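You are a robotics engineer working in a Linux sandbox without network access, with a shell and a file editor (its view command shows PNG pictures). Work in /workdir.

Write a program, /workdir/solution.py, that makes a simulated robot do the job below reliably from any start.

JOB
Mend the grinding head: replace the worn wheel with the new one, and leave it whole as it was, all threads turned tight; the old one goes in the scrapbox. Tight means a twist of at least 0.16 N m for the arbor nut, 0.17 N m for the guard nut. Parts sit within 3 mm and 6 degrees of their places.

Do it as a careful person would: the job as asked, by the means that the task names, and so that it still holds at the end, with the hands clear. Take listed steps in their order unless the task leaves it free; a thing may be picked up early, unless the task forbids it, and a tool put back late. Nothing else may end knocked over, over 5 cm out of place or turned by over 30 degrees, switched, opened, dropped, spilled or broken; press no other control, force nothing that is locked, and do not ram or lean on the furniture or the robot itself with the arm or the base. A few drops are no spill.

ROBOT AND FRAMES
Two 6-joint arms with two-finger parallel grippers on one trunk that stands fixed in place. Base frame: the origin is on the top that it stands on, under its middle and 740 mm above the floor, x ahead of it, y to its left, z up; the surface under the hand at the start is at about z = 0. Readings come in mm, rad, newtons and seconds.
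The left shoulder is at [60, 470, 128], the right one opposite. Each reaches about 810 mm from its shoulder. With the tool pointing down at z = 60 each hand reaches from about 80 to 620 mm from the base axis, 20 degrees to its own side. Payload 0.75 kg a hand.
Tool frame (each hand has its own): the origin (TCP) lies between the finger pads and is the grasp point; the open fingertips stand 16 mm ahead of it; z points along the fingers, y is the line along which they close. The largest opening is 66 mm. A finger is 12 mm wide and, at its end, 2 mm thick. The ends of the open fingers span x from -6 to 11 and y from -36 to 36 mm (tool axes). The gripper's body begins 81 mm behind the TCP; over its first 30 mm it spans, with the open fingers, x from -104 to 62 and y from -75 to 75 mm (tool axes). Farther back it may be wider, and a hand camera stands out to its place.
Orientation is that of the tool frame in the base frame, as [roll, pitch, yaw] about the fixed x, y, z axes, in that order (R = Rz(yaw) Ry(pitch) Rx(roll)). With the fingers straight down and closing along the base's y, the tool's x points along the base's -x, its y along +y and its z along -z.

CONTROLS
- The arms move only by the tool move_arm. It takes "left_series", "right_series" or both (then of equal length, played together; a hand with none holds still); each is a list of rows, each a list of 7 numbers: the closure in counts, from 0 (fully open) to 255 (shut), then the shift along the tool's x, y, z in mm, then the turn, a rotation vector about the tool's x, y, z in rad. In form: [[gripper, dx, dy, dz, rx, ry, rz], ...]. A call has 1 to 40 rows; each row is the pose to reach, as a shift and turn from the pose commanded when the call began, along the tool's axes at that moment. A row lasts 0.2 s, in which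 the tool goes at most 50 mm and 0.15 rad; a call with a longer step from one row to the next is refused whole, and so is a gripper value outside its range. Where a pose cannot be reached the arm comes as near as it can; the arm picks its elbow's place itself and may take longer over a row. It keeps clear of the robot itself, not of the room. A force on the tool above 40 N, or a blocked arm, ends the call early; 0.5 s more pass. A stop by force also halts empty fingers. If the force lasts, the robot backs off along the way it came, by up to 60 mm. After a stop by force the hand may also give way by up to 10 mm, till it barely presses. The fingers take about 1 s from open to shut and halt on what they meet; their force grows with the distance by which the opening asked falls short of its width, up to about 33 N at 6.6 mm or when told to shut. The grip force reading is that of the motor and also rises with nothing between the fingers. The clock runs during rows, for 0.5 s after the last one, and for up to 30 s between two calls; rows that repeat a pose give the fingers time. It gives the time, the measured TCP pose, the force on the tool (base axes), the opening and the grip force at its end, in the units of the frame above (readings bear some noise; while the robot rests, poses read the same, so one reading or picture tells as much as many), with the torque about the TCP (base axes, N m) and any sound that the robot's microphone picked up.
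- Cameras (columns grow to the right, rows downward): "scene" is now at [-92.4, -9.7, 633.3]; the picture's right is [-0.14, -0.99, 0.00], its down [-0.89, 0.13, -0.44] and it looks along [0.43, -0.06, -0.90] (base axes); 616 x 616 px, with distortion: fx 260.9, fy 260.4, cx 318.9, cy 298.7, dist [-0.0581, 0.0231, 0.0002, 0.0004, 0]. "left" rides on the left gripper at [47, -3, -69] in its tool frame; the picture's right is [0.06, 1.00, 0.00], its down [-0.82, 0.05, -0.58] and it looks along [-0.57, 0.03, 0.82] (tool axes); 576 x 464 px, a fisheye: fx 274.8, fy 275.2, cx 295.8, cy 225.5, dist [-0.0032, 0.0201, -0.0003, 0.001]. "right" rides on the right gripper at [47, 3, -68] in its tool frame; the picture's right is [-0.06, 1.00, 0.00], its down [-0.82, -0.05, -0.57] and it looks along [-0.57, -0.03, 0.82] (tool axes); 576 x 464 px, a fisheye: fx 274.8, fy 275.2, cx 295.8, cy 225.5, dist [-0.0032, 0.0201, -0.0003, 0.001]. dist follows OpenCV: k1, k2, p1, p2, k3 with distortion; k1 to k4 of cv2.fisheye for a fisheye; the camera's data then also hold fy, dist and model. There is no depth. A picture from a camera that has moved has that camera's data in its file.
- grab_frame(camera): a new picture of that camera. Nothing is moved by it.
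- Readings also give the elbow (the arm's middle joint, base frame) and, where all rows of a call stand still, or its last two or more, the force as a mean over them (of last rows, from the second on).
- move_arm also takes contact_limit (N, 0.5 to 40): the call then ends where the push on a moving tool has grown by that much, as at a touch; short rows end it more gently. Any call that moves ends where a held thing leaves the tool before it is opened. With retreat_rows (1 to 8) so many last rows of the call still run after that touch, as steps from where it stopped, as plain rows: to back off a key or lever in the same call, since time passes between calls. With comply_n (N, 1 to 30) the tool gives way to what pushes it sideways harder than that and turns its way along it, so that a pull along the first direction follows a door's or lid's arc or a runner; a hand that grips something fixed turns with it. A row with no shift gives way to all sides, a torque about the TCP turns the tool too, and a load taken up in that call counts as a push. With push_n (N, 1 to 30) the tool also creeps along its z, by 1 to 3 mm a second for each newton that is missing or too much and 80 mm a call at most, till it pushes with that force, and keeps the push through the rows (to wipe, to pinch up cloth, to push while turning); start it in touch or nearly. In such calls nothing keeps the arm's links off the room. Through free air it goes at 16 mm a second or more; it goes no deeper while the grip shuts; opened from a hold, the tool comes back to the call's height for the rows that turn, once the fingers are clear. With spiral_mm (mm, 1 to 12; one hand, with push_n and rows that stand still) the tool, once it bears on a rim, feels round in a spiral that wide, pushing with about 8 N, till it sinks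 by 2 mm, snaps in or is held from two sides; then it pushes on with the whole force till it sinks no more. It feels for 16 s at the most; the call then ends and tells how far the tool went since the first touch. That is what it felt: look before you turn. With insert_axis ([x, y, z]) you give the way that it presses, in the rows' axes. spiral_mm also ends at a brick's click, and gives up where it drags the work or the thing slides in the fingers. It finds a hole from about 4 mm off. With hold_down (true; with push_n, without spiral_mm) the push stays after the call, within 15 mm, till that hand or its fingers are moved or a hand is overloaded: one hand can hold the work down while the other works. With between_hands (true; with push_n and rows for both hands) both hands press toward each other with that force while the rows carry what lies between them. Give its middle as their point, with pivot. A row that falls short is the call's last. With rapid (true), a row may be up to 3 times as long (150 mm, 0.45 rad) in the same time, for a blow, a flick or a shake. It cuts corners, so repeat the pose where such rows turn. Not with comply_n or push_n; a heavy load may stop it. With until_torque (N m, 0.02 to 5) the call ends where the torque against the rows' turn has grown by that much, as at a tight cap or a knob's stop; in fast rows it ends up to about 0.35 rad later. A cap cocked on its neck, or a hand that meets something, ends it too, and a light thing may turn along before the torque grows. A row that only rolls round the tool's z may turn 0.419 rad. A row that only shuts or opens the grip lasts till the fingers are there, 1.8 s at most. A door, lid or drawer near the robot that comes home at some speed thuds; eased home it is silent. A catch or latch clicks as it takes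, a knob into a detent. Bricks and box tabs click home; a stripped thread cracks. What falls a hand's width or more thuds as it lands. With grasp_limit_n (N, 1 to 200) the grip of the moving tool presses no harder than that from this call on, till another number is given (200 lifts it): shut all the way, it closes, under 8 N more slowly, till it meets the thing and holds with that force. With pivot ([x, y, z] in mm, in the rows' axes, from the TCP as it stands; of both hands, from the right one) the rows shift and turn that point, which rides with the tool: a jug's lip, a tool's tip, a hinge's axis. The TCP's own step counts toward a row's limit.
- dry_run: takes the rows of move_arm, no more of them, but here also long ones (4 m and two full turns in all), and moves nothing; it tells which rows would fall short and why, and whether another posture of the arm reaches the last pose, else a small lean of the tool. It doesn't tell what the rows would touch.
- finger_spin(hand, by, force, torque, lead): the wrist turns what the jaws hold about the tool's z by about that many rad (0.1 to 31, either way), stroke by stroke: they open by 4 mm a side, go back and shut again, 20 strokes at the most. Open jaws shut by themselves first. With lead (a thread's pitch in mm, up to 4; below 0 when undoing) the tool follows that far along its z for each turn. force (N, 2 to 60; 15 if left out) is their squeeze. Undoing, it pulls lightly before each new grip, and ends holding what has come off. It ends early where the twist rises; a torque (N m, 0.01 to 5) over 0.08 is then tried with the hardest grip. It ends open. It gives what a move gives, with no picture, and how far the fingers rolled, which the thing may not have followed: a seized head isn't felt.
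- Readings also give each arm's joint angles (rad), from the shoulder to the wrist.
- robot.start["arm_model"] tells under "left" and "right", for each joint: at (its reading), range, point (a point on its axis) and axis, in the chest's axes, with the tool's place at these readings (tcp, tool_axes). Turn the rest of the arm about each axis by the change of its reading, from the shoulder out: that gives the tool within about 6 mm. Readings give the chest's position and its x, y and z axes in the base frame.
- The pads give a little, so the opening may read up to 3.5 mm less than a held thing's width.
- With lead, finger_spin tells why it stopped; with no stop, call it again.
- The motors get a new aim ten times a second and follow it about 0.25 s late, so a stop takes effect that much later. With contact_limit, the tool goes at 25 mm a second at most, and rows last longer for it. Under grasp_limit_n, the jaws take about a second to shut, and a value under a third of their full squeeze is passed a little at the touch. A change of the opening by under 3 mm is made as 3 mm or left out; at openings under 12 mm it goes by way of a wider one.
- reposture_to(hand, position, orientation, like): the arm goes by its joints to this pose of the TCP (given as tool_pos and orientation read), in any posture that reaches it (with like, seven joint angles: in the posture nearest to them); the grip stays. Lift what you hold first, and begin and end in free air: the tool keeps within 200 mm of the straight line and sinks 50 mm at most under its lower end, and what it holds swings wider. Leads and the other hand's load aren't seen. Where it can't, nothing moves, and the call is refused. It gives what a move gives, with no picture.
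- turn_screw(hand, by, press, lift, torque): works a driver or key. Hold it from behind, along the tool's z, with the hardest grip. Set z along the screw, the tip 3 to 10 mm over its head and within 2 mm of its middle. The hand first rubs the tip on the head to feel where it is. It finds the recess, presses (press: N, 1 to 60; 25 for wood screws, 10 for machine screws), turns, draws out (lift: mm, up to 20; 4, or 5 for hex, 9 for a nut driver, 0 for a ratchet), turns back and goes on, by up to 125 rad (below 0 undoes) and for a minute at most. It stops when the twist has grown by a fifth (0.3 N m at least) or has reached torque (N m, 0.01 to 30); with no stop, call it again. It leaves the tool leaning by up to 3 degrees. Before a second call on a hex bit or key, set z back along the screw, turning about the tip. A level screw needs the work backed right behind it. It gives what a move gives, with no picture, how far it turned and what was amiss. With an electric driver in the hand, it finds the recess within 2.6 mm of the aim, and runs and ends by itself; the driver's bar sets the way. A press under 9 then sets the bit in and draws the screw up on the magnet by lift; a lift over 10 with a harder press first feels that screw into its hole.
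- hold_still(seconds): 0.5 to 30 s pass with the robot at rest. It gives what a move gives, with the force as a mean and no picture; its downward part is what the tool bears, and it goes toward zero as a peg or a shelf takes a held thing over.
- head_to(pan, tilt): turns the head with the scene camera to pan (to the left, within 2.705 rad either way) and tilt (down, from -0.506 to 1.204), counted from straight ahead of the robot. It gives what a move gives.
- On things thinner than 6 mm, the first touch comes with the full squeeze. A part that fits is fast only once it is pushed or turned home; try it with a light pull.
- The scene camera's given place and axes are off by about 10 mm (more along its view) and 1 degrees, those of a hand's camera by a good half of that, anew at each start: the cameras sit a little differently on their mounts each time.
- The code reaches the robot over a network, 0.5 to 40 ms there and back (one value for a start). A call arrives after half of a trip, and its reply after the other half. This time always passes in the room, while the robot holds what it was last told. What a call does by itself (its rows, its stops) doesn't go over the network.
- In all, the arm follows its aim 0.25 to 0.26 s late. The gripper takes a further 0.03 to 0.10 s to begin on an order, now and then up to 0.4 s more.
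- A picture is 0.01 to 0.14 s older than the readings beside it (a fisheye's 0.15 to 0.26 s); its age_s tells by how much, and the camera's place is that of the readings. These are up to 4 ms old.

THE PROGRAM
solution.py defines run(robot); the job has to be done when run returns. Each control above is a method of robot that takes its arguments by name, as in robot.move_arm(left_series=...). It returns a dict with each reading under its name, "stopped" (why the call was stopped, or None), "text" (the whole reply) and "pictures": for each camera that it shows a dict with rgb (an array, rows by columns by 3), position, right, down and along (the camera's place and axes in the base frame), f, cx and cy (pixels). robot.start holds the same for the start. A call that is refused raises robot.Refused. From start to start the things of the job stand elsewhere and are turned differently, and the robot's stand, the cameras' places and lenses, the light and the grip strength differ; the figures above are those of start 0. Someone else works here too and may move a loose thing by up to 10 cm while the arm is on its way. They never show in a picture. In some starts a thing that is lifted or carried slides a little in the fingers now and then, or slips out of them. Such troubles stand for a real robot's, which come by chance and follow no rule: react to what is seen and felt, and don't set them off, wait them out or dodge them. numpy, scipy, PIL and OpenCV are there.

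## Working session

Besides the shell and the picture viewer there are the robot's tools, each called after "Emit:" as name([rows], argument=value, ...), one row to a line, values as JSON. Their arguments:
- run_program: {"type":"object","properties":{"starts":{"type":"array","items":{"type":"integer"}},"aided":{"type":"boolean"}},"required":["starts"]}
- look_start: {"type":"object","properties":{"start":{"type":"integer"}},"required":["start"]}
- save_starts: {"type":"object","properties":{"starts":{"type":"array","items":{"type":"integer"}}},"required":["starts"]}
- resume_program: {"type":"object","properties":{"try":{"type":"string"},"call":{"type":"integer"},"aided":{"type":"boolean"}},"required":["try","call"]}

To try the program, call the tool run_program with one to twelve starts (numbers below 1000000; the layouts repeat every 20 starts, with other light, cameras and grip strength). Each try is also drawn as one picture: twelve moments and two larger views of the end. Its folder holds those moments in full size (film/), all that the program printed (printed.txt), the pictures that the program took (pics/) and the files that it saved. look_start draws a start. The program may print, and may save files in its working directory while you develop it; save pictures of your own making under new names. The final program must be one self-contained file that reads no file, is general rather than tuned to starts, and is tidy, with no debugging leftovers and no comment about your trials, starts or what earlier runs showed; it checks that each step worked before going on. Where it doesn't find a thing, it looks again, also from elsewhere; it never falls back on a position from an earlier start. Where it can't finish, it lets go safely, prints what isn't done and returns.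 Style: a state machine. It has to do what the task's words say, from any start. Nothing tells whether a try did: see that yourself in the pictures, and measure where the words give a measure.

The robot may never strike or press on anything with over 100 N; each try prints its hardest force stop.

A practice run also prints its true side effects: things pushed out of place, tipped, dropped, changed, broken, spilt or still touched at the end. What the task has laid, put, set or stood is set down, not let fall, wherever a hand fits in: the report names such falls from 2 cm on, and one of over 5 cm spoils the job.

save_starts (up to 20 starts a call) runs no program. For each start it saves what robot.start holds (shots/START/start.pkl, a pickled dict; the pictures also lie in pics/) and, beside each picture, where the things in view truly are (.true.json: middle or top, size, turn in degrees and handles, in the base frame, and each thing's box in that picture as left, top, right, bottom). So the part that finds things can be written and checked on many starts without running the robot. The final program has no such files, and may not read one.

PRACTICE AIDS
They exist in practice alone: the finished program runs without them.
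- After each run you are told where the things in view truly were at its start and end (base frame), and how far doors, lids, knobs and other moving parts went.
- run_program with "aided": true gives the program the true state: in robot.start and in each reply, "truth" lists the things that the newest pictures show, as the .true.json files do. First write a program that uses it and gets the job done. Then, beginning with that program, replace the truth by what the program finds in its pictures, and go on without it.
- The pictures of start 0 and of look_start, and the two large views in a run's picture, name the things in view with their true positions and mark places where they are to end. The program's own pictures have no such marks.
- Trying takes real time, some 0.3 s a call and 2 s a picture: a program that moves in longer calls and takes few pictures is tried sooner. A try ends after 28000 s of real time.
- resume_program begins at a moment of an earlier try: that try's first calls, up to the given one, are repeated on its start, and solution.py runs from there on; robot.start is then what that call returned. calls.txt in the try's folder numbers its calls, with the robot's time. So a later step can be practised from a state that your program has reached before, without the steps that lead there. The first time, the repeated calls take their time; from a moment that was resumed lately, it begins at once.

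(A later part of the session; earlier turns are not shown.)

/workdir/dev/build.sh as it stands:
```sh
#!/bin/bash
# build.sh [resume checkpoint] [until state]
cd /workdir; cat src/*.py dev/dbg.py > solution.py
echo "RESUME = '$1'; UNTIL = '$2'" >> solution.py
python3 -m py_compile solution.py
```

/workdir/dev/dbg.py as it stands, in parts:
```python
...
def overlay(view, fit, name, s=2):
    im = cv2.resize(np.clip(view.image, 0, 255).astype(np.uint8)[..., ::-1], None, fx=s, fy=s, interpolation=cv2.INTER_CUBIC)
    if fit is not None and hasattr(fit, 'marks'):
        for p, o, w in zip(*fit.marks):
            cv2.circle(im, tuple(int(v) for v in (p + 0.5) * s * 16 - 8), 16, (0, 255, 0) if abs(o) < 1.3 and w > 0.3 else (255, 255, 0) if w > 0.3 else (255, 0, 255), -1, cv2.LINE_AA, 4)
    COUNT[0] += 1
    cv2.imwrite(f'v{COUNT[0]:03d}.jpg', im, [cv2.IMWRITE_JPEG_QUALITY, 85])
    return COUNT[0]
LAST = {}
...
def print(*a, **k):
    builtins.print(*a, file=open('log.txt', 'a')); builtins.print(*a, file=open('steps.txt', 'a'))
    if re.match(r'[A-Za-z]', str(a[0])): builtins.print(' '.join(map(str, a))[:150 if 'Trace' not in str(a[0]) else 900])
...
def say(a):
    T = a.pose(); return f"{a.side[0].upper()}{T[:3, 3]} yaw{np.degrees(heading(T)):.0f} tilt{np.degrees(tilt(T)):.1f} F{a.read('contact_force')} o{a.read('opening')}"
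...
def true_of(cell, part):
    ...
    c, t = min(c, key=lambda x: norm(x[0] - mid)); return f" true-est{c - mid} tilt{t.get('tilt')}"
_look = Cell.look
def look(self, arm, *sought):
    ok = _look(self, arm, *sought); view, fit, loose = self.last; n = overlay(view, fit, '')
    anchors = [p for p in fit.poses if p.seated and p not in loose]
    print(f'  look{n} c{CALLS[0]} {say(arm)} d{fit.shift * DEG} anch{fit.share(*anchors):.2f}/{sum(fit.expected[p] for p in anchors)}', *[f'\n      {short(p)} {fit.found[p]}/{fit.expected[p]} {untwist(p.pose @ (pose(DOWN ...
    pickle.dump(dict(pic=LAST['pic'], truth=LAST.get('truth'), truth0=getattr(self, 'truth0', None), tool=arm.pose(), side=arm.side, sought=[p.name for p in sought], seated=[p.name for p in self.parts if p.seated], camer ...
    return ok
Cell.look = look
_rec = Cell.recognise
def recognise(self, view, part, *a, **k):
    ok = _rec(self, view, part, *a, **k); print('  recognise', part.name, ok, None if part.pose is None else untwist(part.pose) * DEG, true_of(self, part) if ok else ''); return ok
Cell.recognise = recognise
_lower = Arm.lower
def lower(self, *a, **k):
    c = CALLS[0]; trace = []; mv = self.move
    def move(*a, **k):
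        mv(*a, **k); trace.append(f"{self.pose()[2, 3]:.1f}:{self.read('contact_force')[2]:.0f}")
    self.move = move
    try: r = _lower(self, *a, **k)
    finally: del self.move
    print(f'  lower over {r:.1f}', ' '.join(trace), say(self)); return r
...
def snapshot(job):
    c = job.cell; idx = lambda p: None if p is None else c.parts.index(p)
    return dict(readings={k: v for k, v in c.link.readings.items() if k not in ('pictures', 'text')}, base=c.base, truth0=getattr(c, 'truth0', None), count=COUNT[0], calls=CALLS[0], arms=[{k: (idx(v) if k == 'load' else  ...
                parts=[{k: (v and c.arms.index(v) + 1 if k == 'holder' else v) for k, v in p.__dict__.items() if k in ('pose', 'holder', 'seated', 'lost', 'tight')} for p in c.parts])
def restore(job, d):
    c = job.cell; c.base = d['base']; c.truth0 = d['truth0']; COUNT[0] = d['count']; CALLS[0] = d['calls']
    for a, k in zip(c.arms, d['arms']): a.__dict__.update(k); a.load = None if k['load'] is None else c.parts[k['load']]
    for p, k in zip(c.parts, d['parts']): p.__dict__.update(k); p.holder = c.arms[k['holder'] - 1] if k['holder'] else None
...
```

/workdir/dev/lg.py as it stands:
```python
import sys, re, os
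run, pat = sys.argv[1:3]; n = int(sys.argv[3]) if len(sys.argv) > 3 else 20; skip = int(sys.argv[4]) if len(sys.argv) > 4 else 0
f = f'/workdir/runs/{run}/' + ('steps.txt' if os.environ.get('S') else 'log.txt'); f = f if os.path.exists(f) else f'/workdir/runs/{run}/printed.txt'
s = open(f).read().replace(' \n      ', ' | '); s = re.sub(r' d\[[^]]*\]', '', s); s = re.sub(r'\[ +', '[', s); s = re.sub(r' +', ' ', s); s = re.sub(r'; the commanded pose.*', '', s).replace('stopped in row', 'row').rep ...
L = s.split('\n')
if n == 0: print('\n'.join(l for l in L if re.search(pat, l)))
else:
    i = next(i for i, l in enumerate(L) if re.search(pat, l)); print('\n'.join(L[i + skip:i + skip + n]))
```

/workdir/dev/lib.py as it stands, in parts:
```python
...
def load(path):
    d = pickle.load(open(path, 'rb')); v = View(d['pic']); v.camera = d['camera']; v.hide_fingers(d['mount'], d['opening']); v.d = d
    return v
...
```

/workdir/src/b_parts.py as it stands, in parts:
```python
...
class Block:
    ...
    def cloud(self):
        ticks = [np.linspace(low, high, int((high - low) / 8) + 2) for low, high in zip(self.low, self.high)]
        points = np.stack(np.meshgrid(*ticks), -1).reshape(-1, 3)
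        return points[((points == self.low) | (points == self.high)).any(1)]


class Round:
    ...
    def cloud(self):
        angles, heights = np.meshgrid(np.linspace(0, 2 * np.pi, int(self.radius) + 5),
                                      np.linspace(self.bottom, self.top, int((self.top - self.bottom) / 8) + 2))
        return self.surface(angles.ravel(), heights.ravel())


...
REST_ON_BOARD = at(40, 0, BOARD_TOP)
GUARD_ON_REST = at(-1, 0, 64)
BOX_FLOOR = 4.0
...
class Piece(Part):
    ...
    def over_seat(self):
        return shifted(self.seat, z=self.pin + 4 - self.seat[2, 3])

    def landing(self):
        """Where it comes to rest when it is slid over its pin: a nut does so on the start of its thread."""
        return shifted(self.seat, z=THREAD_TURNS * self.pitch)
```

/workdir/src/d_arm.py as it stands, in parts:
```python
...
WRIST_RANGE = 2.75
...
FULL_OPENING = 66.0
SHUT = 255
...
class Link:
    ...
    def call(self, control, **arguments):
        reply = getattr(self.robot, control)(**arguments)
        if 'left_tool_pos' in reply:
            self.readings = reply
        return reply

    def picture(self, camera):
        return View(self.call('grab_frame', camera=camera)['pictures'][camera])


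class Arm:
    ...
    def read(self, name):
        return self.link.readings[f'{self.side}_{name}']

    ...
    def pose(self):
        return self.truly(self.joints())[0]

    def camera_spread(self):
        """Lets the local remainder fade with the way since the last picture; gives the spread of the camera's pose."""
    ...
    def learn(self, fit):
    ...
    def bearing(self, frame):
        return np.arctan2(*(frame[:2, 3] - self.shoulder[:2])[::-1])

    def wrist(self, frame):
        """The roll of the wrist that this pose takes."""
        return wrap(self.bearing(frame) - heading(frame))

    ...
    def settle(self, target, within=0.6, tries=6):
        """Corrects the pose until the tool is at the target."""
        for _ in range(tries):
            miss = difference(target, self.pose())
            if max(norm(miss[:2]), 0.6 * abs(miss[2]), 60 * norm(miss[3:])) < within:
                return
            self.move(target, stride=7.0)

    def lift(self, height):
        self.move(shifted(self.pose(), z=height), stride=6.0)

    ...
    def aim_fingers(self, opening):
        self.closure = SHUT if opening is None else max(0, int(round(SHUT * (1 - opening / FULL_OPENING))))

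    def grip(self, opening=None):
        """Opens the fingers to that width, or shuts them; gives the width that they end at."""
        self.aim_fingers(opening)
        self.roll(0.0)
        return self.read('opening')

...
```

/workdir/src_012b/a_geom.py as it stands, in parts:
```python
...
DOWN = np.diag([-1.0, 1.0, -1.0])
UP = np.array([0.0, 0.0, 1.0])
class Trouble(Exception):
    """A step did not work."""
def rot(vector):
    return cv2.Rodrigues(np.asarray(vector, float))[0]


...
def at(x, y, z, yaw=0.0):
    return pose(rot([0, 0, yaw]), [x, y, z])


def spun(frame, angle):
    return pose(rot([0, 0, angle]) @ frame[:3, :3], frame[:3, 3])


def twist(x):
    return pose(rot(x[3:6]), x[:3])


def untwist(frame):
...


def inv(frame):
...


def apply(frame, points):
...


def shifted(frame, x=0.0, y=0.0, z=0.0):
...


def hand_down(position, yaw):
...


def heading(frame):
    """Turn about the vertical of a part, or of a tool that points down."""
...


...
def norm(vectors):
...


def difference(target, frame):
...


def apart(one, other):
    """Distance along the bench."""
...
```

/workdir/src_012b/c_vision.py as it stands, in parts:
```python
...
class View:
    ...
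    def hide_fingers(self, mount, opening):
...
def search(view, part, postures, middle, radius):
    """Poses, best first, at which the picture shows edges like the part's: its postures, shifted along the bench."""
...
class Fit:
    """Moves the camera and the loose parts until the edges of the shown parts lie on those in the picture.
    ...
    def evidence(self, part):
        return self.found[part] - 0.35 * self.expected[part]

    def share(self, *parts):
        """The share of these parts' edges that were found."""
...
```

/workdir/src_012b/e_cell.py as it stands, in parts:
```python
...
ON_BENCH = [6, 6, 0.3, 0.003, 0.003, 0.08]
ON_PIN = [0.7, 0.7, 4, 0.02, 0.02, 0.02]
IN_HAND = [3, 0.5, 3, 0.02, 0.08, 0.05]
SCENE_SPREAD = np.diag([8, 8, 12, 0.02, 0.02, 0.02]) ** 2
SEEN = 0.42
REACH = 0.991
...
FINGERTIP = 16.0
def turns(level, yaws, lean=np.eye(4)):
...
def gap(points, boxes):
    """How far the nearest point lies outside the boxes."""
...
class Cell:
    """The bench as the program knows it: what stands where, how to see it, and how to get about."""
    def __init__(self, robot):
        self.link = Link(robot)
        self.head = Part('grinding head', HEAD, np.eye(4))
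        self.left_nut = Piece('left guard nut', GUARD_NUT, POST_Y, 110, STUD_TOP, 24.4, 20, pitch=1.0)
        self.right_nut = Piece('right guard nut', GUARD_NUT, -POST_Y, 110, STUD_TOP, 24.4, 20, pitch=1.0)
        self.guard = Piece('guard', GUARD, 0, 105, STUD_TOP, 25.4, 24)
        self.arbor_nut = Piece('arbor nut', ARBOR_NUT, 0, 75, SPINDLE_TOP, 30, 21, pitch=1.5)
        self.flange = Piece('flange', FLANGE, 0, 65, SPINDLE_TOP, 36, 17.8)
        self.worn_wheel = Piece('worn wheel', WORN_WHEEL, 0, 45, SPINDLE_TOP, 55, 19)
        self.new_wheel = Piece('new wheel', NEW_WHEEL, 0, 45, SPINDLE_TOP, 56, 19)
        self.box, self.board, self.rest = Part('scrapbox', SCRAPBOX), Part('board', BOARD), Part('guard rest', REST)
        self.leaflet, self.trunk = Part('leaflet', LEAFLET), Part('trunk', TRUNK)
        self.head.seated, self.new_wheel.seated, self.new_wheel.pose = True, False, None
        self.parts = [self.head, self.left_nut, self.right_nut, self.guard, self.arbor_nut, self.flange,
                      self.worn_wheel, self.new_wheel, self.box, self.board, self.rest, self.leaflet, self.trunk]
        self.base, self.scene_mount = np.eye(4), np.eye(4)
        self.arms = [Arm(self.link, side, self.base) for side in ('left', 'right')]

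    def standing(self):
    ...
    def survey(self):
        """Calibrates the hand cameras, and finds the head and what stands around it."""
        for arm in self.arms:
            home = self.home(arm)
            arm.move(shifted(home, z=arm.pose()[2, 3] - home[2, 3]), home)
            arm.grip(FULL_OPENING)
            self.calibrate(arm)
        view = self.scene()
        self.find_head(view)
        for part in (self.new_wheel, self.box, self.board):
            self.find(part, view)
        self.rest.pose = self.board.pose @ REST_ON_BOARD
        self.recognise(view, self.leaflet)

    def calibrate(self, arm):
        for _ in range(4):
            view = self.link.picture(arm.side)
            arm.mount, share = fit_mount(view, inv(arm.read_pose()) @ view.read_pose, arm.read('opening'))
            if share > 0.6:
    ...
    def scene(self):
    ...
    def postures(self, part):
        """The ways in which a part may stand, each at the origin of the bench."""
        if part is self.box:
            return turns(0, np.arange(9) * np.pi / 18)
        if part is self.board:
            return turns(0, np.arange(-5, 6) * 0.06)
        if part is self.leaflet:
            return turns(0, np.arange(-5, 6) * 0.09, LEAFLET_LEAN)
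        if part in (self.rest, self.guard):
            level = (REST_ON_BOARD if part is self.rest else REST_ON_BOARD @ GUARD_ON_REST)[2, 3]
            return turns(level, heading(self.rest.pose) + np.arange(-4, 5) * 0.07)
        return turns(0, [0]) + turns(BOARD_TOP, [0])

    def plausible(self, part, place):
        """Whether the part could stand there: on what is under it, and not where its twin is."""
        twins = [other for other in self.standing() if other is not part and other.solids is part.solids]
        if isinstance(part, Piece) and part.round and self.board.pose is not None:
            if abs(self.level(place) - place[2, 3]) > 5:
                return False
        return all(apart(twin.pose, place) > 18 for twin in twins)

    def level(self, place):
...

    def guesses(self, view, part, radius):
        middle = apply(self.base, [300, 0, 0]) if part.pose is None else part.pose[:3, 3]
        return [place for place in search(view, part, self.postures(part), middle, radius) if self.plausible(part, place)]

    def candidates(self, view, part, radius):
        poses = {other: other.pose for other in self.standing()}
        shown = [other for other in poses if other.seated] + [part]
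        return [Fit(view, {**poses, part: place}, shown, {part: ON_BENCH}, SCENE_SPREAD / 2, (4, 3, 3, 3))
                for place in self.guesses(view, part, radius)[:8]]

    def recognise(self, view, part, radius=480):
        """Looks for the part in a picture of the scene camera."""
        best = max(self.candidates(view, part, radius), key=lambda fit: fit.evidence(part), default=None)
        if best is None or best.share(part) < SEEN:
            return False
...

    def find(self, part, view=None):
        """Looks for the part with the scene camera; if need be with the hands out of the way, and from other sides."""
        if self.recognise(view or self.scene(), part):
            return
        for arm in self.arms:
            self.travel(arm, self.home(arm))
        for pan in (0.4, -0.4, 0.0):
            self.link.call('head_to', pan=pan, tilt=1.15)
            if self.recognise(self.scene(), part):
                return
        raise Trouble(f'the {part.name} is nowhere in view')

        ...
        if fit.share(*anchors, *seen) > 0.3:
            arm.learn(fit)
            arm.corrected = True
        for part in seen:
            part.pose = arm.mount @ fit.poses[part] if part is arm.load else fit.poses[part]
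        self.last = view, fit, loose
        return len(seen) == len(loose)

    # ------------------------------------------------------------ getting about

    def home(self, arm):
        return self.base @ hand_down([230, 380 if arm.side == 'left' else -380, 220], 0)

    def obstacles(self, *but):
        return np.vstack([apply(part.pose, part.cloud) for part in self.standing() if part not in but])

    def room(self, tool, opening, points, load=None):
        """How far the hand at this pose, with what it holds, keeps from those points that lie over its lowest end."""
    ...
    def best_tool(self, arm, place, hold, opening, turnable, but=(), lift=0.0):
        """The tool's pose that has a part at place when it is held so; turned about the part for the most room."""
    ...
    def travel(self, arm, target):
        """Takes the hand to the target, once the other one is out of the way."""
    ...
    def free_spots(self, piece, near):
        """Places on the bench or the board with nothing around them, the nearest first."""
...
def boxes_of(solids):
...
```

```bash
cd /workdir; python3 - <<'E'
p='src/e_cell.py'; s=open(p).read()
s=s.replace('''IN_HAND = [3, 0.5, 3, 0.02, 0.08, 0.05]
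''','''AS_GRIPPED = [0.5, 0.3, 3, 0.008, 0.012, 0.01]
IN_HAND = [3, 0.5, 3, 0.03, 0.08, 0.05]
FIXED = np.eye(6) * 1e-8
''')
s=s.replace("STUD_TOP, 24.4, 20, pitch=1.0)","STUD_TOP, 24.4, 18, pitch=1.0)").replace("SPINDLE_TOP, 30, 21, pitch=1.5)","SPINDLE_TOP, 30, 18.5, pitch=1.5)")
s=s.replace('''        for part in (self.new_wheel, self.box, self.board):
            self.find(part, view)
        self.rest.pose = self.board.pose @ REST_ON_BOARD
        self.recognise(view, self.leaflet)
''','''        self.recognise(view, self.leaflet)
        for part in (self.board, self.box, self.new_wheel):
            if not self.recognise(view, part):
                self.find(part)
        self.rest.pose = self.board.pose @ REST_ON_BOARD
''')
a=s.index('        if part in (self.rest, self.guard):'); b=s.index('    def guesses(')
s=s[:a]+'''        if part in (self.rest, self.guard):
            level = (REST_ON_BOARD if part is self.rest else REST_ON_BOARD @ GUARD_ON_REST)[2, 3]
            return turns(level, heading(self.rest.pose) + np.arange(-4, 5) * 0.07)
        return turns(0, [0]) + turns(12, [0])

    def level(self, place):
        """The height of what a thing would stand on at that place."""
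        for part in (self.head, self.board, self.box):
            if part.pose is not None and gap(apply(inv(part.pose), [[*place[:2, 3], 2]]), boxes_of(part.solids[:1])) < 0:
                return part.solids[0].high[2]
        return 0.0

'''+s[b:]
a=s.index('    def guesses('); b=s.index('    def candidates(')
s=s[:a]+'''    def guesses(self, view, part, middle, radius):
        """Places at which the picture shows something like the part, and at which it could stand."""
        places = search(view, part, self.postures(part), middle, radius)
        if isinstance(part, Piece) and part.round:
            taken = [other.pose for other in self.standing() if other is not part and isinstance(other, Piece)]
            places = [at(*place[:2, 3], self.level(place)) for place in places
                      if abs(self.level(place) - place[2, 3]) < 7 and all(norm((other - place)[:3, 3]) > 18 for other in taken)]
        return places

'''+s[b:]
s=s.replace('''    def candidates(self, view, part, radius):
        poses = {other: other.pose for other in self.standing()}
        shown = [other for other in poses if other.seated] + [part]
        return [Fit(view, {**poses, part: place}, shown, {part: ON_BENCH}, SCENE_SPREAD / 2, (4, 3, 3, 3))
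                for place in self.guesses(view, part, radius)[:8]]

    def recognise(self, view, part, radius=480):
        """Looks for the part in a picture of the scene camera."""
        best = max(self.candidates(view, part, radius), key=lambda fit: fit.evidence(part), default=None)
''','''    def recognise(self, view, part):
        """Looks for the part in a picture of the scene camera."""
        poses = {other: other.pose for other in self.standing()}
        shown = [other for other in poses if other.seated] + [part]
        fits = [Fit(view, {**poses, part: place}, shown, {part: ON_BENCH}, SCENE_SPREAD / 2, (4, 3, 3, 3))
                for place in self.guesses(view, part, apply(self.base, [280, 0, 0]), 460)[:8]]
        best = max(fits, key=lambda fit: fit.evidence(part), default=None)
''')
a=s.index('    def find(self'); b=s.index('    # ------------------------------------------------------------ getting about')
s=s[:a]+'''    def find(self, part):
        """Looks for the part from one place after another: with the scene camera, if it is large, and with the hands."""
        last, part.lost = self.head.pose if part.pose is None else part.pose, True
        if np.ptp(part.cloud[:, 0]) > 40:
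            for arm in self.arms:
                self.travel(arm, self.home(arm))
            for pan in (0.0, 0.4, -0.4):
                self.link.call('head_to', pan=pan, tilt=1.15)
                if self.recognise(self.scene(), part):
                    return
        spots = [last] + [self.base @ at(x, y, 0) for x in (190, 340) for y in (-280, -90, 100, 290)]
        for spot in sorted(spots, key=lambda spot: apart(spot, last)):
            lookout = hand_down([*spot[:2, 3], 175], 0)
            arm = min(self.arms, key=lambda arm: arm.stretch(lookout) + bool(arm.load))
            if arm.stretch(lookout) < REACH - 0.01 and self.room(lookout, FULL_OPENING, self.obstacles(), arm.load) > 12:
                self.ready(arm)
                if not arm.load:
                    arm.aim_fingers(FULL_OPENING)
                self.travel(arm, lookout)
                if self.look(arm, part):
                    return
        raise Trouble(f'the {part.name} is nowhere in view')

    def ready(self, arm):
        """Before its first work an arm looks at the head from two sides, to learn how far off its readings are."""
        if not arm.corrected:
            side = 1 if arm.side == 'left' else -1
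            for y, yaw in ((100, 0), (80, -0.9)):
                self.travel(arm, hand_down([0, side * y, 180], side * yaw))
                self.look(arm)

    def measure_load(self, view, arm, poses):
        """Measures how the held piece lies in the fingers: as it was gripped, or slid down, or else anyhow."""
        piece = arm.load

        def best_of(places, spread):
            fits = [Fit(view, {**poses, piece: inv(arm.mount) @ place}, [piece], {piece: spread}, FIXED, (8, 5, 3, 3), piece)
                    for place in places]
            return max(fits, key=lambda fit: fit.evidence(piece))

        fit = best_of([shifted(piece.gripped, z=z) for z in (0, 3, 6, 9)], AS_GRIPPED if piece.round else IN_HAND)
        if fit.share(piece) < SEEN + 0.1:
            leaning = best_of([twist([x, 0, z, roll, pitch, 0]) @ piece.gripped for x in (-3, 3) for z in (0, 5)
                               for roll, pitch in ((0, -0.2), (0, 0.2), (-0.2, 0), (0.2, 0))], IN_HAND)
            fit = leaning if leaning.share(piece) > fit.share(piece) + 0.15 else fit
        if fit.share(piece) > SEEN:
            piece.pose = arm.mount @ fit.poses[piece]
        return fit.share(piece) > SEEN

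    def look(self, arm, part=None):
        """Corrects the arm by a picture of its camera, and measures the held piece and the part.

        Gives whether the part was recognised; without one, whether the held piece was.
        """
        view = self.link.picture(arm.side)
        view.hide_fingers(arm.mount, arm.read('opening'))
        spread = arm.camera_spread()
        view.camera = arm.pose() @ arm.mount
        poses = {other: other.pose for other in self.standing()}
        anchors = [other for other in poses if other.seated and other is not part]
        seen = arm.load is None or self.measure_load(view, arm, poses)
        if arm.load:
            poses[arm.load] = inv(arm.mount) @ arm.load.pose

        def attempt(place=None, reaches=(12, 8, 5, 3), first_guess=None):
            if place is None:
                return Fit(view, poses, anchors, {}, spread, reaches, arm.load, first_guess)
            loose = {part: ON_PIN if self.on_pin(part, place) else ON_BENCH}
            return Fit(view, {**poses, part: place}, anchors + [part], loose, spread, reaches, arm.load)

        if not arm.corrected:
            starts = [np.r_[0, 0, 0, x, y, 0] * 0.08 for x in range(-2, 3) for y in range(-2, 3)]
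            fit = max((attempt(None, (20, 14, 9, 5, 3), start) for start in starts), key=lambda f: f.share(*anchors))
            if fit.share(*anchors) < SEEN:
                raise Trouble(f'the {arm.side} camera does not show the head')
        else:
            fit = attempt(poses.get(part))
        if part is not None:
            if part.lost or fit.share(part) < SEEN + 0.2:
                fits = [attempt(place) for place in self.other_places(view, part)] + [fit] * (not part.lost)
                fit = max(fits, key=lambda f: f.evidence(part), default=fit)
            seen = part in fit.poses and fit.share(part) > SEEN + 0.13 * part.lost
            if seen:
                part.pose, part.lost = fit.poses[part], False
                part.seated = self.on_pin(part, part.pose)
        if fit.share(*anchors, *[part] * (part is not None and seen)) > 0.3:
            arm.learn(fit)
            arm.corrected = True
        self.last = view, fit
        return seen

    @staticmethod
    def on_pin(part, place):
        return isinstance(part, Piece) and apart(part.seat, place) < 5 and place[2, 3] > part.seat[2, 3] - 5

    def other_places(self, view, part):
        """Where else a part may be that is not where it was thought to be."""
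        if part.lost:
            return self.guesses(view, part, view.camera[:3, 3], 260)[:8] + ([part.landing()] if isinstance(part, Piece) else [])
        if part.seated:
            return [shifted(part.pose, z=z) for z in (-5, 5, 10)]
        around = [shifted(part.pose, *rot([0, 0, turn])[:2, 0] * 12) for turn in np.arange(6) * np.pi / 3]
        return around + self.guesses(view, part, part.pose[:3, 3], 140)[:5]

'''+s[b:]
open(p,'w').write(s)
E
cat > src/f_job.py <<'E'


# ---------------------------------------------------------------- the job

PAD_MIDDLE = 2.0
LOWEST_GRIP = 20.5
SNUG = 0.11
TIGHT = 0.23
FULL_TWIST = 0.30
ATTEMPTS = 6


def hold_of(piece):
    """The piece's pose in the tool's frame when it is taken as meant."""
    return pose(DOWN, [PAD_MIDDLE, 0, piece.grip])


class Job:
    """The state machine. A state's action may be repeated after a trouble: it goes by where its piece is now."""

    def __init__(self, robot):
        self.cell = cell = Cell(robot)
        self.troubles = (Trouble, robot.Refused, np.linalg.LinAlgError)
        self.states = {
            'survey': (cell.survey, None, 'left guard nut off'),
            'left guard nut off': (self.set_aside, cell.left_nut, 'right guard nut off'),
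            'right guard nut off': (self.set_aside, cell.right_nut, 'guard off'),
            'guard off': (self.rest_guard, cell.guard, 'arbor nut off'),
            'arbor nut off': (self.set_aside, cell.arbor_nut, 'flange off'),
            'flange off': (self.set_aside, cell.flange, 'worn wheel in the scrapbox'),
            'worn wheel in the scrapbox': (self.scrap, cell.worn_wheel, 'new wheel on'),
            'new wheel on': (self.mount, cell.new_wheel, 'flange on'),
            'flange on': (self.mount, cell.flange, 'arbor nut on'),
            'arbor nut on': (self.mount, cell.arbor_nut, 'guard on'),
            'guard on': (self.mount, cell.guard, 'right guard nut on'),
            'right guard nut on': (self.mount, cell.right_nut, 'left guard nut on'),
            'left guard nut on': (self.mount, cell.left_nut, 'hands clear'),
            'hands clear': (self.clear_hands, None, 'done')}

    def run(self, state='survey'):
        failures = 0
        while state != 'done':
            action, piece, following = self.states[state]
            try:
                action(piece) if piece else action()
                state, failures = following, 0
            except self.troubles as trouble:
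                failures += 1
                print(f'{state}: {trouble}')
                for arm in self.cell.arms:
                    self.attempt(self.back_off, arm)
                if failures == ATTEMPTS:
                    return self.give_up(state)
        print('The new wheel is on, the nuts are tight and the worn wheel is in the scrapbox.')

    def attempt(self, action, *arguments):
        try:
            action(*arguments)
        except self.troubles as trouble:
            print(trouble)

    def back_off(self, arm):
        """Opens fingers that carry nothing, and raises a hand that is down among the parts."""
        if not arm.load and arm.closure == SHUT:
            arm.grip(arm.read('opening') + 10)
        if arm.pose()[2, 3] < 155:
            arm.lift(min(40, 160 - arm.pose()[2, 3]))

    def give_up(self, state):
        for arm in self.cell.arms:
            if arm.load:
                self.attempt(self.set_aside if arm.load.round else self.rest_guard, arm.load)
            if arm.load:
                self.attempt(self.put_straight_down, arm)
        self.attempt(self.clear_hands)
        states = list(self.states)
        print('Not done:', ', '.join(states[states.index(state):]))

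    # ------------------------------------------------------------ states

    def set_aside(self, piece):
        arm = self.take(piece)
        self.put(arm, self.parking(piece, [arm]))

    def rest_guard(self, guard):
        cell, rest = self.cell, self.cell.rest
        arm = self.take(guard, shifted(rest.pose @ GUARD_ON_REST, z=70))
        if rest.lost:
            cell.find(rest)
        on_board = inv(cell.board.pose) @ rest.pose
        place = self.hover_at(arm, cell.board, on_board @ GUARD_ON_REST, 70)
        rest.pose = cell.board.pose @ on_board
        try:
            self.put(arm, place)
        except Trouble:
            rest.lost = guard.holder is not None
            raise

    def scrap(self, wheel):
        cell, inside = self.cell, at(0, 0, BOX_FLOOR)
        if wheel.lost:
            cell.find(wheel)
        if wheel.holder or cell.level(wheel.pose) != BOX_FLOOR:
            arm = self.take(wheel, shifted(cell.box.pose @ inside, z=45))
            self.put(arm, self.hover_at(arm, cell.box, inside, 45))

    def mount(self, piece):
        if piece.lost:
            self.cell.find(piece)
        if not piece.seated:
            self.slide_on(self.take(piece, piece.over_seat()))
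        if piece.pitch:
            self.tighten(self.arm_for(piece, piece.over_seat()), piece)

    def clear_hands(self):
        for arm in self.cell.arms:
            self.cell.travel(arm, self.cell.home(arm))

    # ------------------------------------------------------------ taking

    def arm_for(self, piece, *places):
        """The arm that has the piece at all these places with the least stretch, if one reaches."""
        def stretch(arm):
            return max(arm.stretch(hand_down(place[:3, 3] + piece.grip * UP, 0)) for place in places)
        arm = min(self.cell.arms, key=stretch)
        return arm if stretch(arm) < REACH - 0.003 else None

    def take(self, piece, *goals):
        """Gets the piece into a hand that also reaches the goals, by way of the bench if need be; gives that arm."""
        cell = self.cell
        for _ in range(5):
            if piece.lost:
                cell.find(piece)
            if piece.holder:
                arm = piece.holder
                if all(arm.stretch(hand_down(goal[:3, 3] + piece.grip * UP, 0)) < REACH for goal in goals):
                    return arm
                self.put(arm, self.parking(piece, cell.arms))
            origin = piece.over_seat() if piece.seated else shifted(piece.pose, z=self.hover(piece))
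            arm = self.arm_for(piece, origin, *goals) or self.arm_for(piece, origin)
            if arm is None:
                raise Trouble(f'the {piece.name} is out of reach')
            cell.ready(arm)
            if piece.seated and piece.pitch:
                self.unscrew(arm, piece)
            else:
                self.pick(arm, piece)
        raise Trouble(f'the {piece.name} could not be taken')

    def hover(self, piece):
        """How far the hand rises from its grip to look at the piece, and to have it clear of where it stood."""
        if piece.seated:
            return piece.over_seat()[2, 3] - piece.seat[2, 3]
        return piece.top + 20 if piece.round else 70

    def pick(self, arm, piece):
        """Takes the piece; returns without it if it turns out to be somewhere else."""
        cell, hover = self.cell, self.hover(piece)
        for opening in (min(piece.width + 16, FULL_OPENING), piece.width + 6):
            tool = cell.best_tool(arm, piece.pose, hold_of(piece), opening, piece.round, [piece], hover)
            if tool is not None:
                break
        else:
            raise Trouble(f'there is no room for the hand at the {piece.name}')
        arm.grip(FULL_OPENING)
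        cell.travel(arm, shifted(tool, z=max(hover, piece.top + FINGERTIP + 8 - piece.grip)))
        for height in (7, 0):
            before = piece.pose
            if not cell.look(arm, piece) and not piece.seated:
                piece.lost = True
                return
            if apart(before, piece.pose) > 15:
                return
            tool = at(*piece.pose[:3, 3], heading(tool if piece.round else piece.pose)) @ inv(hold_of(piece))
            if height:
                arm.aim_fingers(opening)
                arm.settle(shifted(tool, z=arm.pose()[2, 3] - tool[2, 3]), within=1.5)
            arm.move(shifted(tool, z=height), stride=6.0)
        arm.settle(tool, within=0.9)
        self.close_on(arm, piece)
        self.hold(arm, piece)
        self.draw_up(arm, hover)

    def close_on(self, arm, piece):
        if not -4 < arm.grip() - piece.width < 2.5:
            arm.grip(piece.width + 16)
            raise Trouble(f'the fingers did not close on the {piece.name}')

    def hold(self, arm, piece):
        tool = arm.pose()
        piece.pose = inv(tool) @ at(*piece.pose[:3, 3], heading(tool if piece.round else piece.pose))
        piece.pose[1, 3] = 0
        piece.holder, piece.seated, piece.gripped, arm.load = arm, False, piece.pose, piece

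    def draw_up(self, arm, height):
        """Lifts the held piece straight up until it truly is that much higher, whether or not it slides in the fingers."""
        piece = arm.load
        wanted = (arm.pose() @ piece.pose)[2, 3] + height
        for _ in range(4):
            short = wanted - (arm.pose() @ piece.pose)[2, 3]
            if short < 1.5:
                return
            arm.lift(short)
            self.cell.look(arm)
        raise Trouble(f'the {piece.name} does not come up')

    # ------------------------------------------------------------ putting

    def parking(self, piece, arms):
        """A free place near the held piece at which all these arms can take it again."""
        cell, hover = self.cell, piece.top + 20
        for spot in cell.free_spots(piece, piece.holder.pose()):
            if all(arm.stretch(shifted(spot, z=hover) @ inv(hold_of(piece))) < REACH - 0.02 for arm in arms):
                tools = [cell.best_tool(arm, spot, hold_of(piece), FULL_OPENING, True, lift=hover) for arm in arms]
                if all(tool is not None and cell.room(tool, FULL_OPENING, cell.obstacles()) > 12 for tool in tools):
                    return spot
        raise Trouble(f'there is no free place for the {piece.name}')

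    def bring(self, arm, place, height):
        """Takes the held piece to that height over the place."""
        piece = arm.load
        tool = self.cell.best_tool(arm, place, piece.pose, piece.width + 9, piece.round, lift=height)
        if tool is None:
            raise Trouble(f'there is no room for the hand to set the {piece.name} down')
        self.cell.travel(arm, shifted(tool, z=height))

    def hover_at(self, arm, holder, inside, height):
        """Brings the held piece over its place on the holder, wherever that now stands; gives the place."""
        for _ in range(4):
            before = holder.pose
            self.bring(arm, holder.pose @ inside, height)
            if not self.cell.look(arm, holder):
                self.cell.find(holder)
            elif apart(before, holder.pose) < 10:
                return at(*(holder.pose @ inside)[:3, 3], heading(holder.pose @ inside))
        raise Trouble(f'the {holder.name} was not found under the hand')

    def line_up(self, arm, place, height, within):
        """Sets the held piece straight over the place by its pose in the fingers; gives the tool's pose at the place."""
        if arm.load.round:
            place = spun(place, heading(arm.pose() @ arm.load.pose) - heading(place))
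        tool = place @ inv(arm.load.pose)
        arm.settle(shifted(tool, z=height), within)
        return tool

    def put(self, arm, place):
        piece = arm.load
        if apart(arm.pose() @ piece.pose, place) > 15:
            self.bring(arm, place, piece.top + 20)
            self.cell.look(arm)
        over = arm.lower(self.line_up(arm, place, (arm.pose() @ piece.pose)[2, 3] - place[2, 3], 1.2))
        if abs(over) > 5:
            arm.lift(self.hover(piece) - over)
            raise Trouble(f'the {piece.name} does not come to rest where it should')
        self.let_go(arm, place[2, 3])
        if not self.cell.look(arm, piece):
            piece.lost = True
            raise Trouble(f'the {piece.name} is not where it was set down')

    def put_straight_down(self, arm):
        arm.lower(shifted(arm.pose(), z=-(arm.pose() @ arm.load.pose)[2, 3]))
        self.let_go(arm, (arm.pose() @ arm.load.pose)[2, 3])

    def let_go(self, arm, level):
        piece = arm.load
        place = arm.pose() @ piece.pose
        piece.pose, piece.holder, arm.load = at(*place[:2, 3], level, heading(place)), None, None
        arm.grip(piece.width + 8)
        arm.lift(piece.top + FINGERTIP + 8 - (arm.pose()[2, 3] - level))

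    def slide_on(self, arm):
        """Slides the held piece over its pin, trying around the aim if it catches."""
        cell, piece = self.cell, arm.load
        place = piece.landing()
        height = piece.over_seat()[2, 3] - place[2, 3]
        self.bring(arm, place, height + 2)
        cell.look(arm)
        self.line_up(arm, place, height, 1.0)
        for attempt in range(9):
            cell.look(arm)
            aside = 1.2 * (attempt > 1) * rot([0, 0, 2.4 * attempt])[:2, 0]
            tool = self.line_up(arm, shifted(place, *aside), height - 1, 0.5)
            over = arm.lower(tool, guided=tool[2, 3] + height - 10)
            if over < 2.5:
                break
            arm.lift(height - over + 1)
        else:
            raise Trouble(f'the {piece.name} does not go on')
        self.let_go(arm, place[2, 3])
        piece.seated, piece.pose = True, place
        if not cell.look(arm, piece) or norm(difference(piece.pose, place)[:3]) > 2.5:
            piece.lost = True
            raise Trouble(f'the {piece.name} does not sit right')
        piece.pose = place

    # ------------------------------------------------------------ threads

    def at_nut(self, arm, nut, wrist):
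        """The tool's pose for turning the nut at its present height."""
        height = max(nut.pose[2, 3] + nut.grip, nut.seat[2, 3] + LOWEST_GRIP)
        return hand_down([*nut.seat[:2, 3], height], arm.bearing(nut.seat) - wrist)

    def straddle(self, arm, nut, wrist):
        """Sets the open fingers round the nut, with the wrist wound up for a whole stroke."""
        cell, over = self.cell, self.at_nut(arm, nut, wrist)
        over[2, 3] = nut.landing()[2, 3] + nut.top + FINGERTIP + 6
        arm.grip(nut.width + 16)
        cell.travel(arm, over)
        if not cell.look(arm, nut) or not nut.seated:
            nut.lost = True
            raise Trouble(f'the {nut.name} is not seen on its thread')
        arm.settle(over, within=1.5)
        arm.move(shifted(self.at_nut(arm, nut, wrist), z=2), stride=5.0)
        cell.look(arm, nut)
        arm.settle(self.at_nut(arm, nut, wrist))

    def turn(self, arm, nut, angle, **options):
        """Turns the gripped nut, following its thread."""
        before = arm.wrist(arm.pose())
        arm.roll(angle, nut.pitch * angle / (2 * np.pi), **options)
        height = nut.pose[2, 3] - nut.pitch * (arm.wrist(arm.pose()) - before) / (2 * np.pi)
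        nut.pose = at(*nut.seat[:2, 3], np.clip(height, nut.seat[2, 3], nut.landing()[2, 3]))

    def wind_back(self, arm, nut, wrist):
        arm.aim_fingers(nut.width + 9)
        arm.roll(wrist - arm.wrist(arm.pose()))
        arm.settle(self.at_nut(arm, nut, wrist), within=0.9, tries=3)

    def unscrew(self, arm, nut):
        self.straddle(arm, nut, WRIST_RANGE)
        for _ in range(12):
            self.close_on(arm, nut)
            self.turn(arm, nut, -2 * WRIST_RANGE)
            if nut.pose[2, 3] >= nut.landing()[2, 3]:
                before = arm.pose()
                arm.move(before)
                arm.move(shifted(before, z=5), stride=3.0, pressing=True)
                rise = arm.pose()[2, 3] - before[2, 3]
                if rise > 2.5 and arm.read('contact_force')[2] > -6:
                    nut.pose = shifted(nut.pose, z=rise)
                    self.hold(arm, nut)
                    return self.draw_up(arm, nut.over_seat()[2, 3] - nut.landing()[2, 3] - rise)
                arm.move(before)
            self.wind_back(arm, nut, WRIST_RANGE)
        raise Trouble(f'the {nut.name} does not come off')

    def pull_up(self, arm, nut):
        """One stroke of tightening: fast while the nut runs, then in small steps until the twist is full or the fingers
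        slip. Gives the highest twist that two readings in a row have shown."""
        twists = [0.0]
        while (room := WRIST_RANGE - arm.wrist(arm.pose())) > 0.06:
            if twists[-1] < SNUG and max(twists) < TIGHT:
                self.turn(arm, nut, room, step=0.25, until_torque=SNUG)
            else:
                arm.roll(0.05)
            twists.append(-arm.read('torque')[2])
            slipping = max(twists) > TIGHT and len(twists) - np.argmax(twists) > 4
            if min(twists[-2:]) >= FULL_TWIST or slipping or apart(arm.pose(), nut.seat) > 2.5:
                break
        print('   twists', np.round(twists, 2).tolist())
        return max(map(min, zip(twists, twists[1:])), default=0.0)

    def tighten(self, arm, nut):
        """Screws the nut down until it has held the twist in two grips."""
        self.straddle(arm, nut, -WRIST_RANGE)
        held = 0
        for stroke in range(14):
            self.close_on(arm, nut)
            if stroke < 2:
                arm.roll(0.0, sink=1.0)
            held += self.pull_up(arm, nut) >= TIGHT
            if held == 2:
                break
            self.wind_back(arm, nut, -WRIST_RANGE)
        else:
            raise Trouble(f'the {nut.name} does not get tight')
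        arm.grip(nut.width + 9)
        arm.lift(nut.top + 8)
        if self.cell.look(arm, nut) and nut.pose[2, 3] > nut.seat[2, 3] + 2.5:
            self.unscrew(arm, nut)
            raise Trouble(f'the {nut.name} was jammed on its thread')
        nut.pose = nut.seat


def run(robot):
    Job(robot).run()
E
python3 - <<'E'
p='/workdir/dev/dbg.py'; s=open(p).read()
a=s.index('_look = Cell.look'); b=s.index('_rec = Cell.recognise')
s=s[:a]+'''_look = Cell.look
_fit = Fit.__init__
def fit_init(self, view, poses, shown, *a, **k):
    _fit(self, view, poses, shown, *a, **k)
    if len(shown) == 1 and list(shown)[0].holder: LAST.setdefault('held', []).append(self)
Fit.__init__ = fit_init
def look(self, arm, part=None):
    LAST['held'] = []
    ok = _look(self, arm, part); view, fit = self.last; p = arm.load
    hf = min(LAST['held'], key=lambda f: norm(difference(arm.mount @ f.poses[p], p.pose))) if LAST['held'] else None
    if hf is not None and hasattr(hf, 'marks') and hasattr(fit, 'marks'): fit.marks = [np.concatenate(x) for x in zip(fit.marks, hf.marks)]
    n = overlay(view, fit, '')
    anchors = [p for p in fit.poses if p.seated and p is not part]
    print(f'  look{n} c{CALLS[0]} {say(arm)} d{fit.shift * DEG} anch{fit.share(*anchors):.2f}/{sum(fit.expected[p] for p in anchors)}', *[f'\\n      {short(p)} {f.found.get(p)}/{f.expected.get(p)} {untwist(p.pose @ (pose(DOWN, [0, 0, 0]) if p.holder else np.eye(4))) * DEG}{true_of(self, p)}' for p, f in ((part, fit), (arm.load, hf)) if p is not None and p.pose is not None], '' if ok else 'NOT OK')
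    pickle.dump(dict(pic=LAST['pic'], truth=LAST.get('truth'), truth0=getattr(self, 'truth0', None), tool=arm.pose(), side=arm.side, sought=[part.name] if part else [], seated=[p.name for p in self.parts if p.seated], camera=fit.camera, guess=view.camera, mount=arm.mount, opening=arm.read('opening'), held=arm.load and arm.load.name, gripped=arm.load and arm.load.gripped, poses={p.name: (fit.camera @ fit.poses[p] if p.holder else fit.poses[p]) for p in fit.poses}), open(f'v{n:03d}.pkl', 'wb'))
    return ok
Cell.look = look
'''+s[b:]
s=s.replace("('pose', 'holder', 'seated', 'lost', 'tight')","('pose', 'holder', 'seated', 'lost', 'gripped')")
s=s.replace("base=c.base, truth0","base=c.base, scene_mount=c.scene_mount, truth0").replace("c.base = d['base']; c.truth0","c.base = d['base']; c.scene_mount = d.get('scene_mount', np.eye(4)); c.truth0")
open(p,'w').write(s)
E
sed -i 's/return self.found\[part\] - 0.35 \* self.expected\[part\]/return self.found[part] - 0.35 * self.expected[part]/' src/c_vision.py
bash dev/build.sh 012; grep -n "== " runs/012_start7/printed.txt | cut -c1-80
```

```text
1:== survey c0 t0.0 real0 cpu0
6:== left guard nut off c7 t11.0 real43 cpu16
24:== right guard nut off c68 t168.2 real251 cpu26
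40:== guard off c125 t308.5 real400 cpu44
59:== arbor nut off c154 t351.8 real445 cpu48
77:== flange off c216 t471.1 real556 cpu51
93:== worn wheel in the scrapbox c241 t500.5 real590 cpu54
112:== new wheel on c267 t544.8 real645 cpu63
131:== flange on c325 t604.5 real707 cpu65
145:== arbor nut on c357 t646.5 real752 cpu67
272:== arbor nut on c461 t815.6 real953 cpu70
308:== arbor nut on c487 t856.8 real991 cpu70
346:== arbor nut on c513 t896.0 real1029 cpu71
380:== arbor nut on c537 t934.0 real1064 cpu71
415:== arbor nut on c567 t980.9 real1107 cpu72
```

Emit:
run_program(starts=[9], aided=true)

```text
start 9: the program ran to its end; ended at 1670 s after 1236 calls; force stops 0; side effects: none; picture: runs/014_start9/film.png
truly, at the start (base frame, mm): wheel guard middle [255.0, 65.0, 90.0], turned -90.0 degrees; new wheel middle [304.0, -85.0, 10.0], turned 15.0 degrees; guard nut middle [255.0, 139.0, 118.0], turned -90.0 degrees; guard nut middle [255.0, -9.0, 118.0], turned -90.0 degrees; worn wheel middle [255.0, 65.0, 55.0], turned -90.0 degrees; scrapbox top [136.0, -180.0, 4.0], turned -73.0 degrees; guard rest middle [341.0, 315.0, 42.0], turned -90.0 degrees; guard board middle [305.0, 315.0, 9.0], turned -90.0 degrees; scrapbox middle [136.0, -180.0, 18.0], turned -73.0 degrees; wheel change leaflet middle [567.0, -24.0, 133.0], turned -98.0 degrees
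truly, at the end (base frame, mm): wheel guard middle [343.0, 315.0, 59.0], turned -90.0 degrees; new wheel middle [255.0, 65.0, 55.0], turned 45.0 degrees; outer flange middle [255.0, 65.0, 70.0], turned -92.0 degrees; arbor nut middle [255.0, 65.0, 84.0], turned 134.0 degrees; guard nut middle [156.0, 168.0, 9.0], turned -176.0 degrees; guard nut middle [234.0, -113.0, 9.0], turned -92.0 degrees; worn wheel middle [136.0, -178.0, 14.0], turned 159.0 degrees; scrapbox top [136.0, -180.0, 4.0], turned -73.0 degrees; guard rest middle [341.0, 315.0, 42.0], turned -90.0 degrees; guard board middle [305.0, 315.0, 9.0], turned -90.0 degrees; scrapbox middle [136.0, -180.0, 18.0], turned -73.0 degrees
arbor nut on: the arbor nut does not get tight
arbor nut on: the arbor nut does not get tight
arbor nut on: the arbor nut does not get tight
arbor nut on: the arbor nut does not get tight
arbor nut on: the arbor nut does not get tight
arbor nut on: the arbor nut does not get tight
Not done: arbor nut on, guard on, right guard nut on, left guard nut on, hands clear
END c1236 real1633
```

```bash
cd /workdir; python3 dev/lg.py 014_start9 '== guard off' 0; python3 dev/lg.py 014_start9 '== arbor nut on' 45 | cut -c1-230
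```

```text
== guard off c143 t291.3 real324 cpu39
== arbor nut on c429 t707.4 real748 cpu67
 look65 c432 L[98.3 -42.3 56.1] yaw11 tilt0.1 F[0.8, -0.5, 1.0] o66.0 anch0.64/48 | arnu 64/84 [96.4 -42. -0.2 0 0. 11.1] te[0.5 0 -0.5] tilt0 
 look66 c434 L[98.1 -42. 25.6] yaw11 tilt0.3 F[0.3, -1.4, 2.4] o46.0 anch0.44/8 | arnu 61/86 [96.6 -41.4 -0.4 0 0. 11.1] te[0.3 -0.6 -0.4] tilt0 
 look67 c439 L[98.9 -39.5 50.9] yaw11 tilt0.2 F[-0.3, 1.2, -3.2] o28.9 anch0.40/39 | arnu 56/63 [2.2 0 18.3 0.1 0.2 -0.] te[0.2 -0.2 -0.3] tilt0 
 look68 c441 L[99.3 -39.8 55.3] yaw11 tilt0.2 F[-0.4, 0.6, -2.8] o28.9 anch0.57/43 | arnu 55/62 [2.2 0 18.3 0 0.2 0.] te[-0.3 0.2 0.3] tilt0 
 look69 c443 L[3.4 1. 116.4] yaw-0 tilt0.6 F[0.5, 0.2, 0.2] o28.9 anch0.77/492 | arnu 56/64 [2.2 0 18.4 0.1 0.3 -0.] te[-0.5 0.1 0.2] tilt1 
 look70 c446 L[2.2 0 111.5] yaw-0 tilt0.2 F[-0.2, 2.2, -2.4] o28.9 anch0.74/472 | arnu 53/62 [2.2 0 18.3 0.1 0.3 0.] te[-0.1 0 1.1] tilt0 
 lower over -0.7 108.7:-0 108.5:1 105.2:1 102.0:5 101.9:6 L[2.1 0.2 101.9] yaw-0 tilt0.2 F[0.8, 0.0, 6.5] o28.8
 look71 c454 L[1.8 0.2 125.] yaw-0 tilt0.2 F[-0.2, 0.3, -2.0] o37.8 anch0.73/476 | arnu 70/81 [0 0.2 84. 0.1 -0.2 0.] te[0 -0.2 0.3] tilt0 
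 look72 c457 L[-1. -1.6 127.8] yaw93 tilt0.4 F[0.4, -1.6, 0.1] o45.8 anch0.81/342 | arnu 78/84 [0. 0.1 83.9 0.2 0.2 0.] te[-0.2 -0.1 0.4] tilt0 
 look73 c460 L[0.1 0 103.6] yaw93 tilt0.5 F[0.0, -0.6, 1.3] o45.8 anch0.78/306 | arnu 75/88 [0 0 83.7 -0.1 -0.1 0.] te[-0.1 0 0.6] tilt0 
 twists [0.0, -0.01]
 twists [0.0, -0.04]
 twists [0.0, -0.04]
 twists [0.0, -0.06]
 twists [0.0, -0.07]
 twists [0.0, -0.06]
 STOPPED 496 row 25 (left hand): the torque grew by the amount asked
 twists [0.0, 0.26, -0.25, -0.28, -0.3, -0.31]
 STOPPED 506 row 3 (left hand): the torque grew by the amount asked
 twists [0.0, 0.29, -0.3, -0.37, -0.5, -0.54]
 STOPPED 516 row 3 (left hand): the torque grew by the amount asked
 twists [0.0, 0.32, -0.31, -0.35, -0.51, -0.48]
 STOPPED 526 row 3 (left hand): the torque grew by the amount asked
 twists [0.0, 0.29, -0.3, -0.33, -0.42, -0.42]
 STOPPED 536 row 3 (left hand): the torque grew by the amount asked
 twists [0.0, 0.32, -0.33, -0.39, -0.56, -0.59]
 STOPPED 546 row 3 (left hand): the torque grew by the amount asked
 twists [0.0, 0.26, -0.17, -0.4, -0.49, -0.48]
 STOPPED 556 row 3 (left hand): the torque grew by the amount asked
 twists [0.0, 0.32, -0.3, -0.34, -0.46, -0.49]
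 STOPPED 566 row 3 (left hand): the torque grew by the amount asked
 twists [0.0, 0.31, -0.32, -0.44, -0.59, -0.47]
arbor nut on: the arbor nut does not get tight
== arbor nut on c575 t923.1 real945 cpu70
 look74 c578 L[-0.2 -0.9 127.5] yaw93 tilt0.4 F[0.3, -2.0, 2.1] o45.6 anch0.76/356 | arnu 68/78 [0 0 75. 0.1 -0.1 0.] te[0 0 0.2] tilt0 
 look75 c581 L[-0.4 0 96.3] yaw93 tilt0.2 F[0.9, -1.0, 1.8] o45.6 anch0.80/307 | arnu 73/86 [0. 0 75. -0.2 -0.2 -0.] te[-0.1 0 0.2] tilt0 
 STOPPED 584 row 3 (left hand): the torque grew by the amount asked
 twists [0.0, 0.3, -0.31, -0.39, -0.5, -0.47]
 STOPPED 593 row 3 (left hand): the torque grew by the amount asked
 twists [0.0, 0.33, -0.3, -0.4, -0.54, -0.49]
 STOPPED 601 row 3 (left hand): the torque grew by the amount asked
 twists [0.0, 0.27, -0.33, -0.36, -0.48, -0.48]
 STOPPED 609 row 3 (left hand): the torque grew by the amount asked
 twists [0.0, 0.31, -0.32, -0.33, -0.51, -0.56]
```

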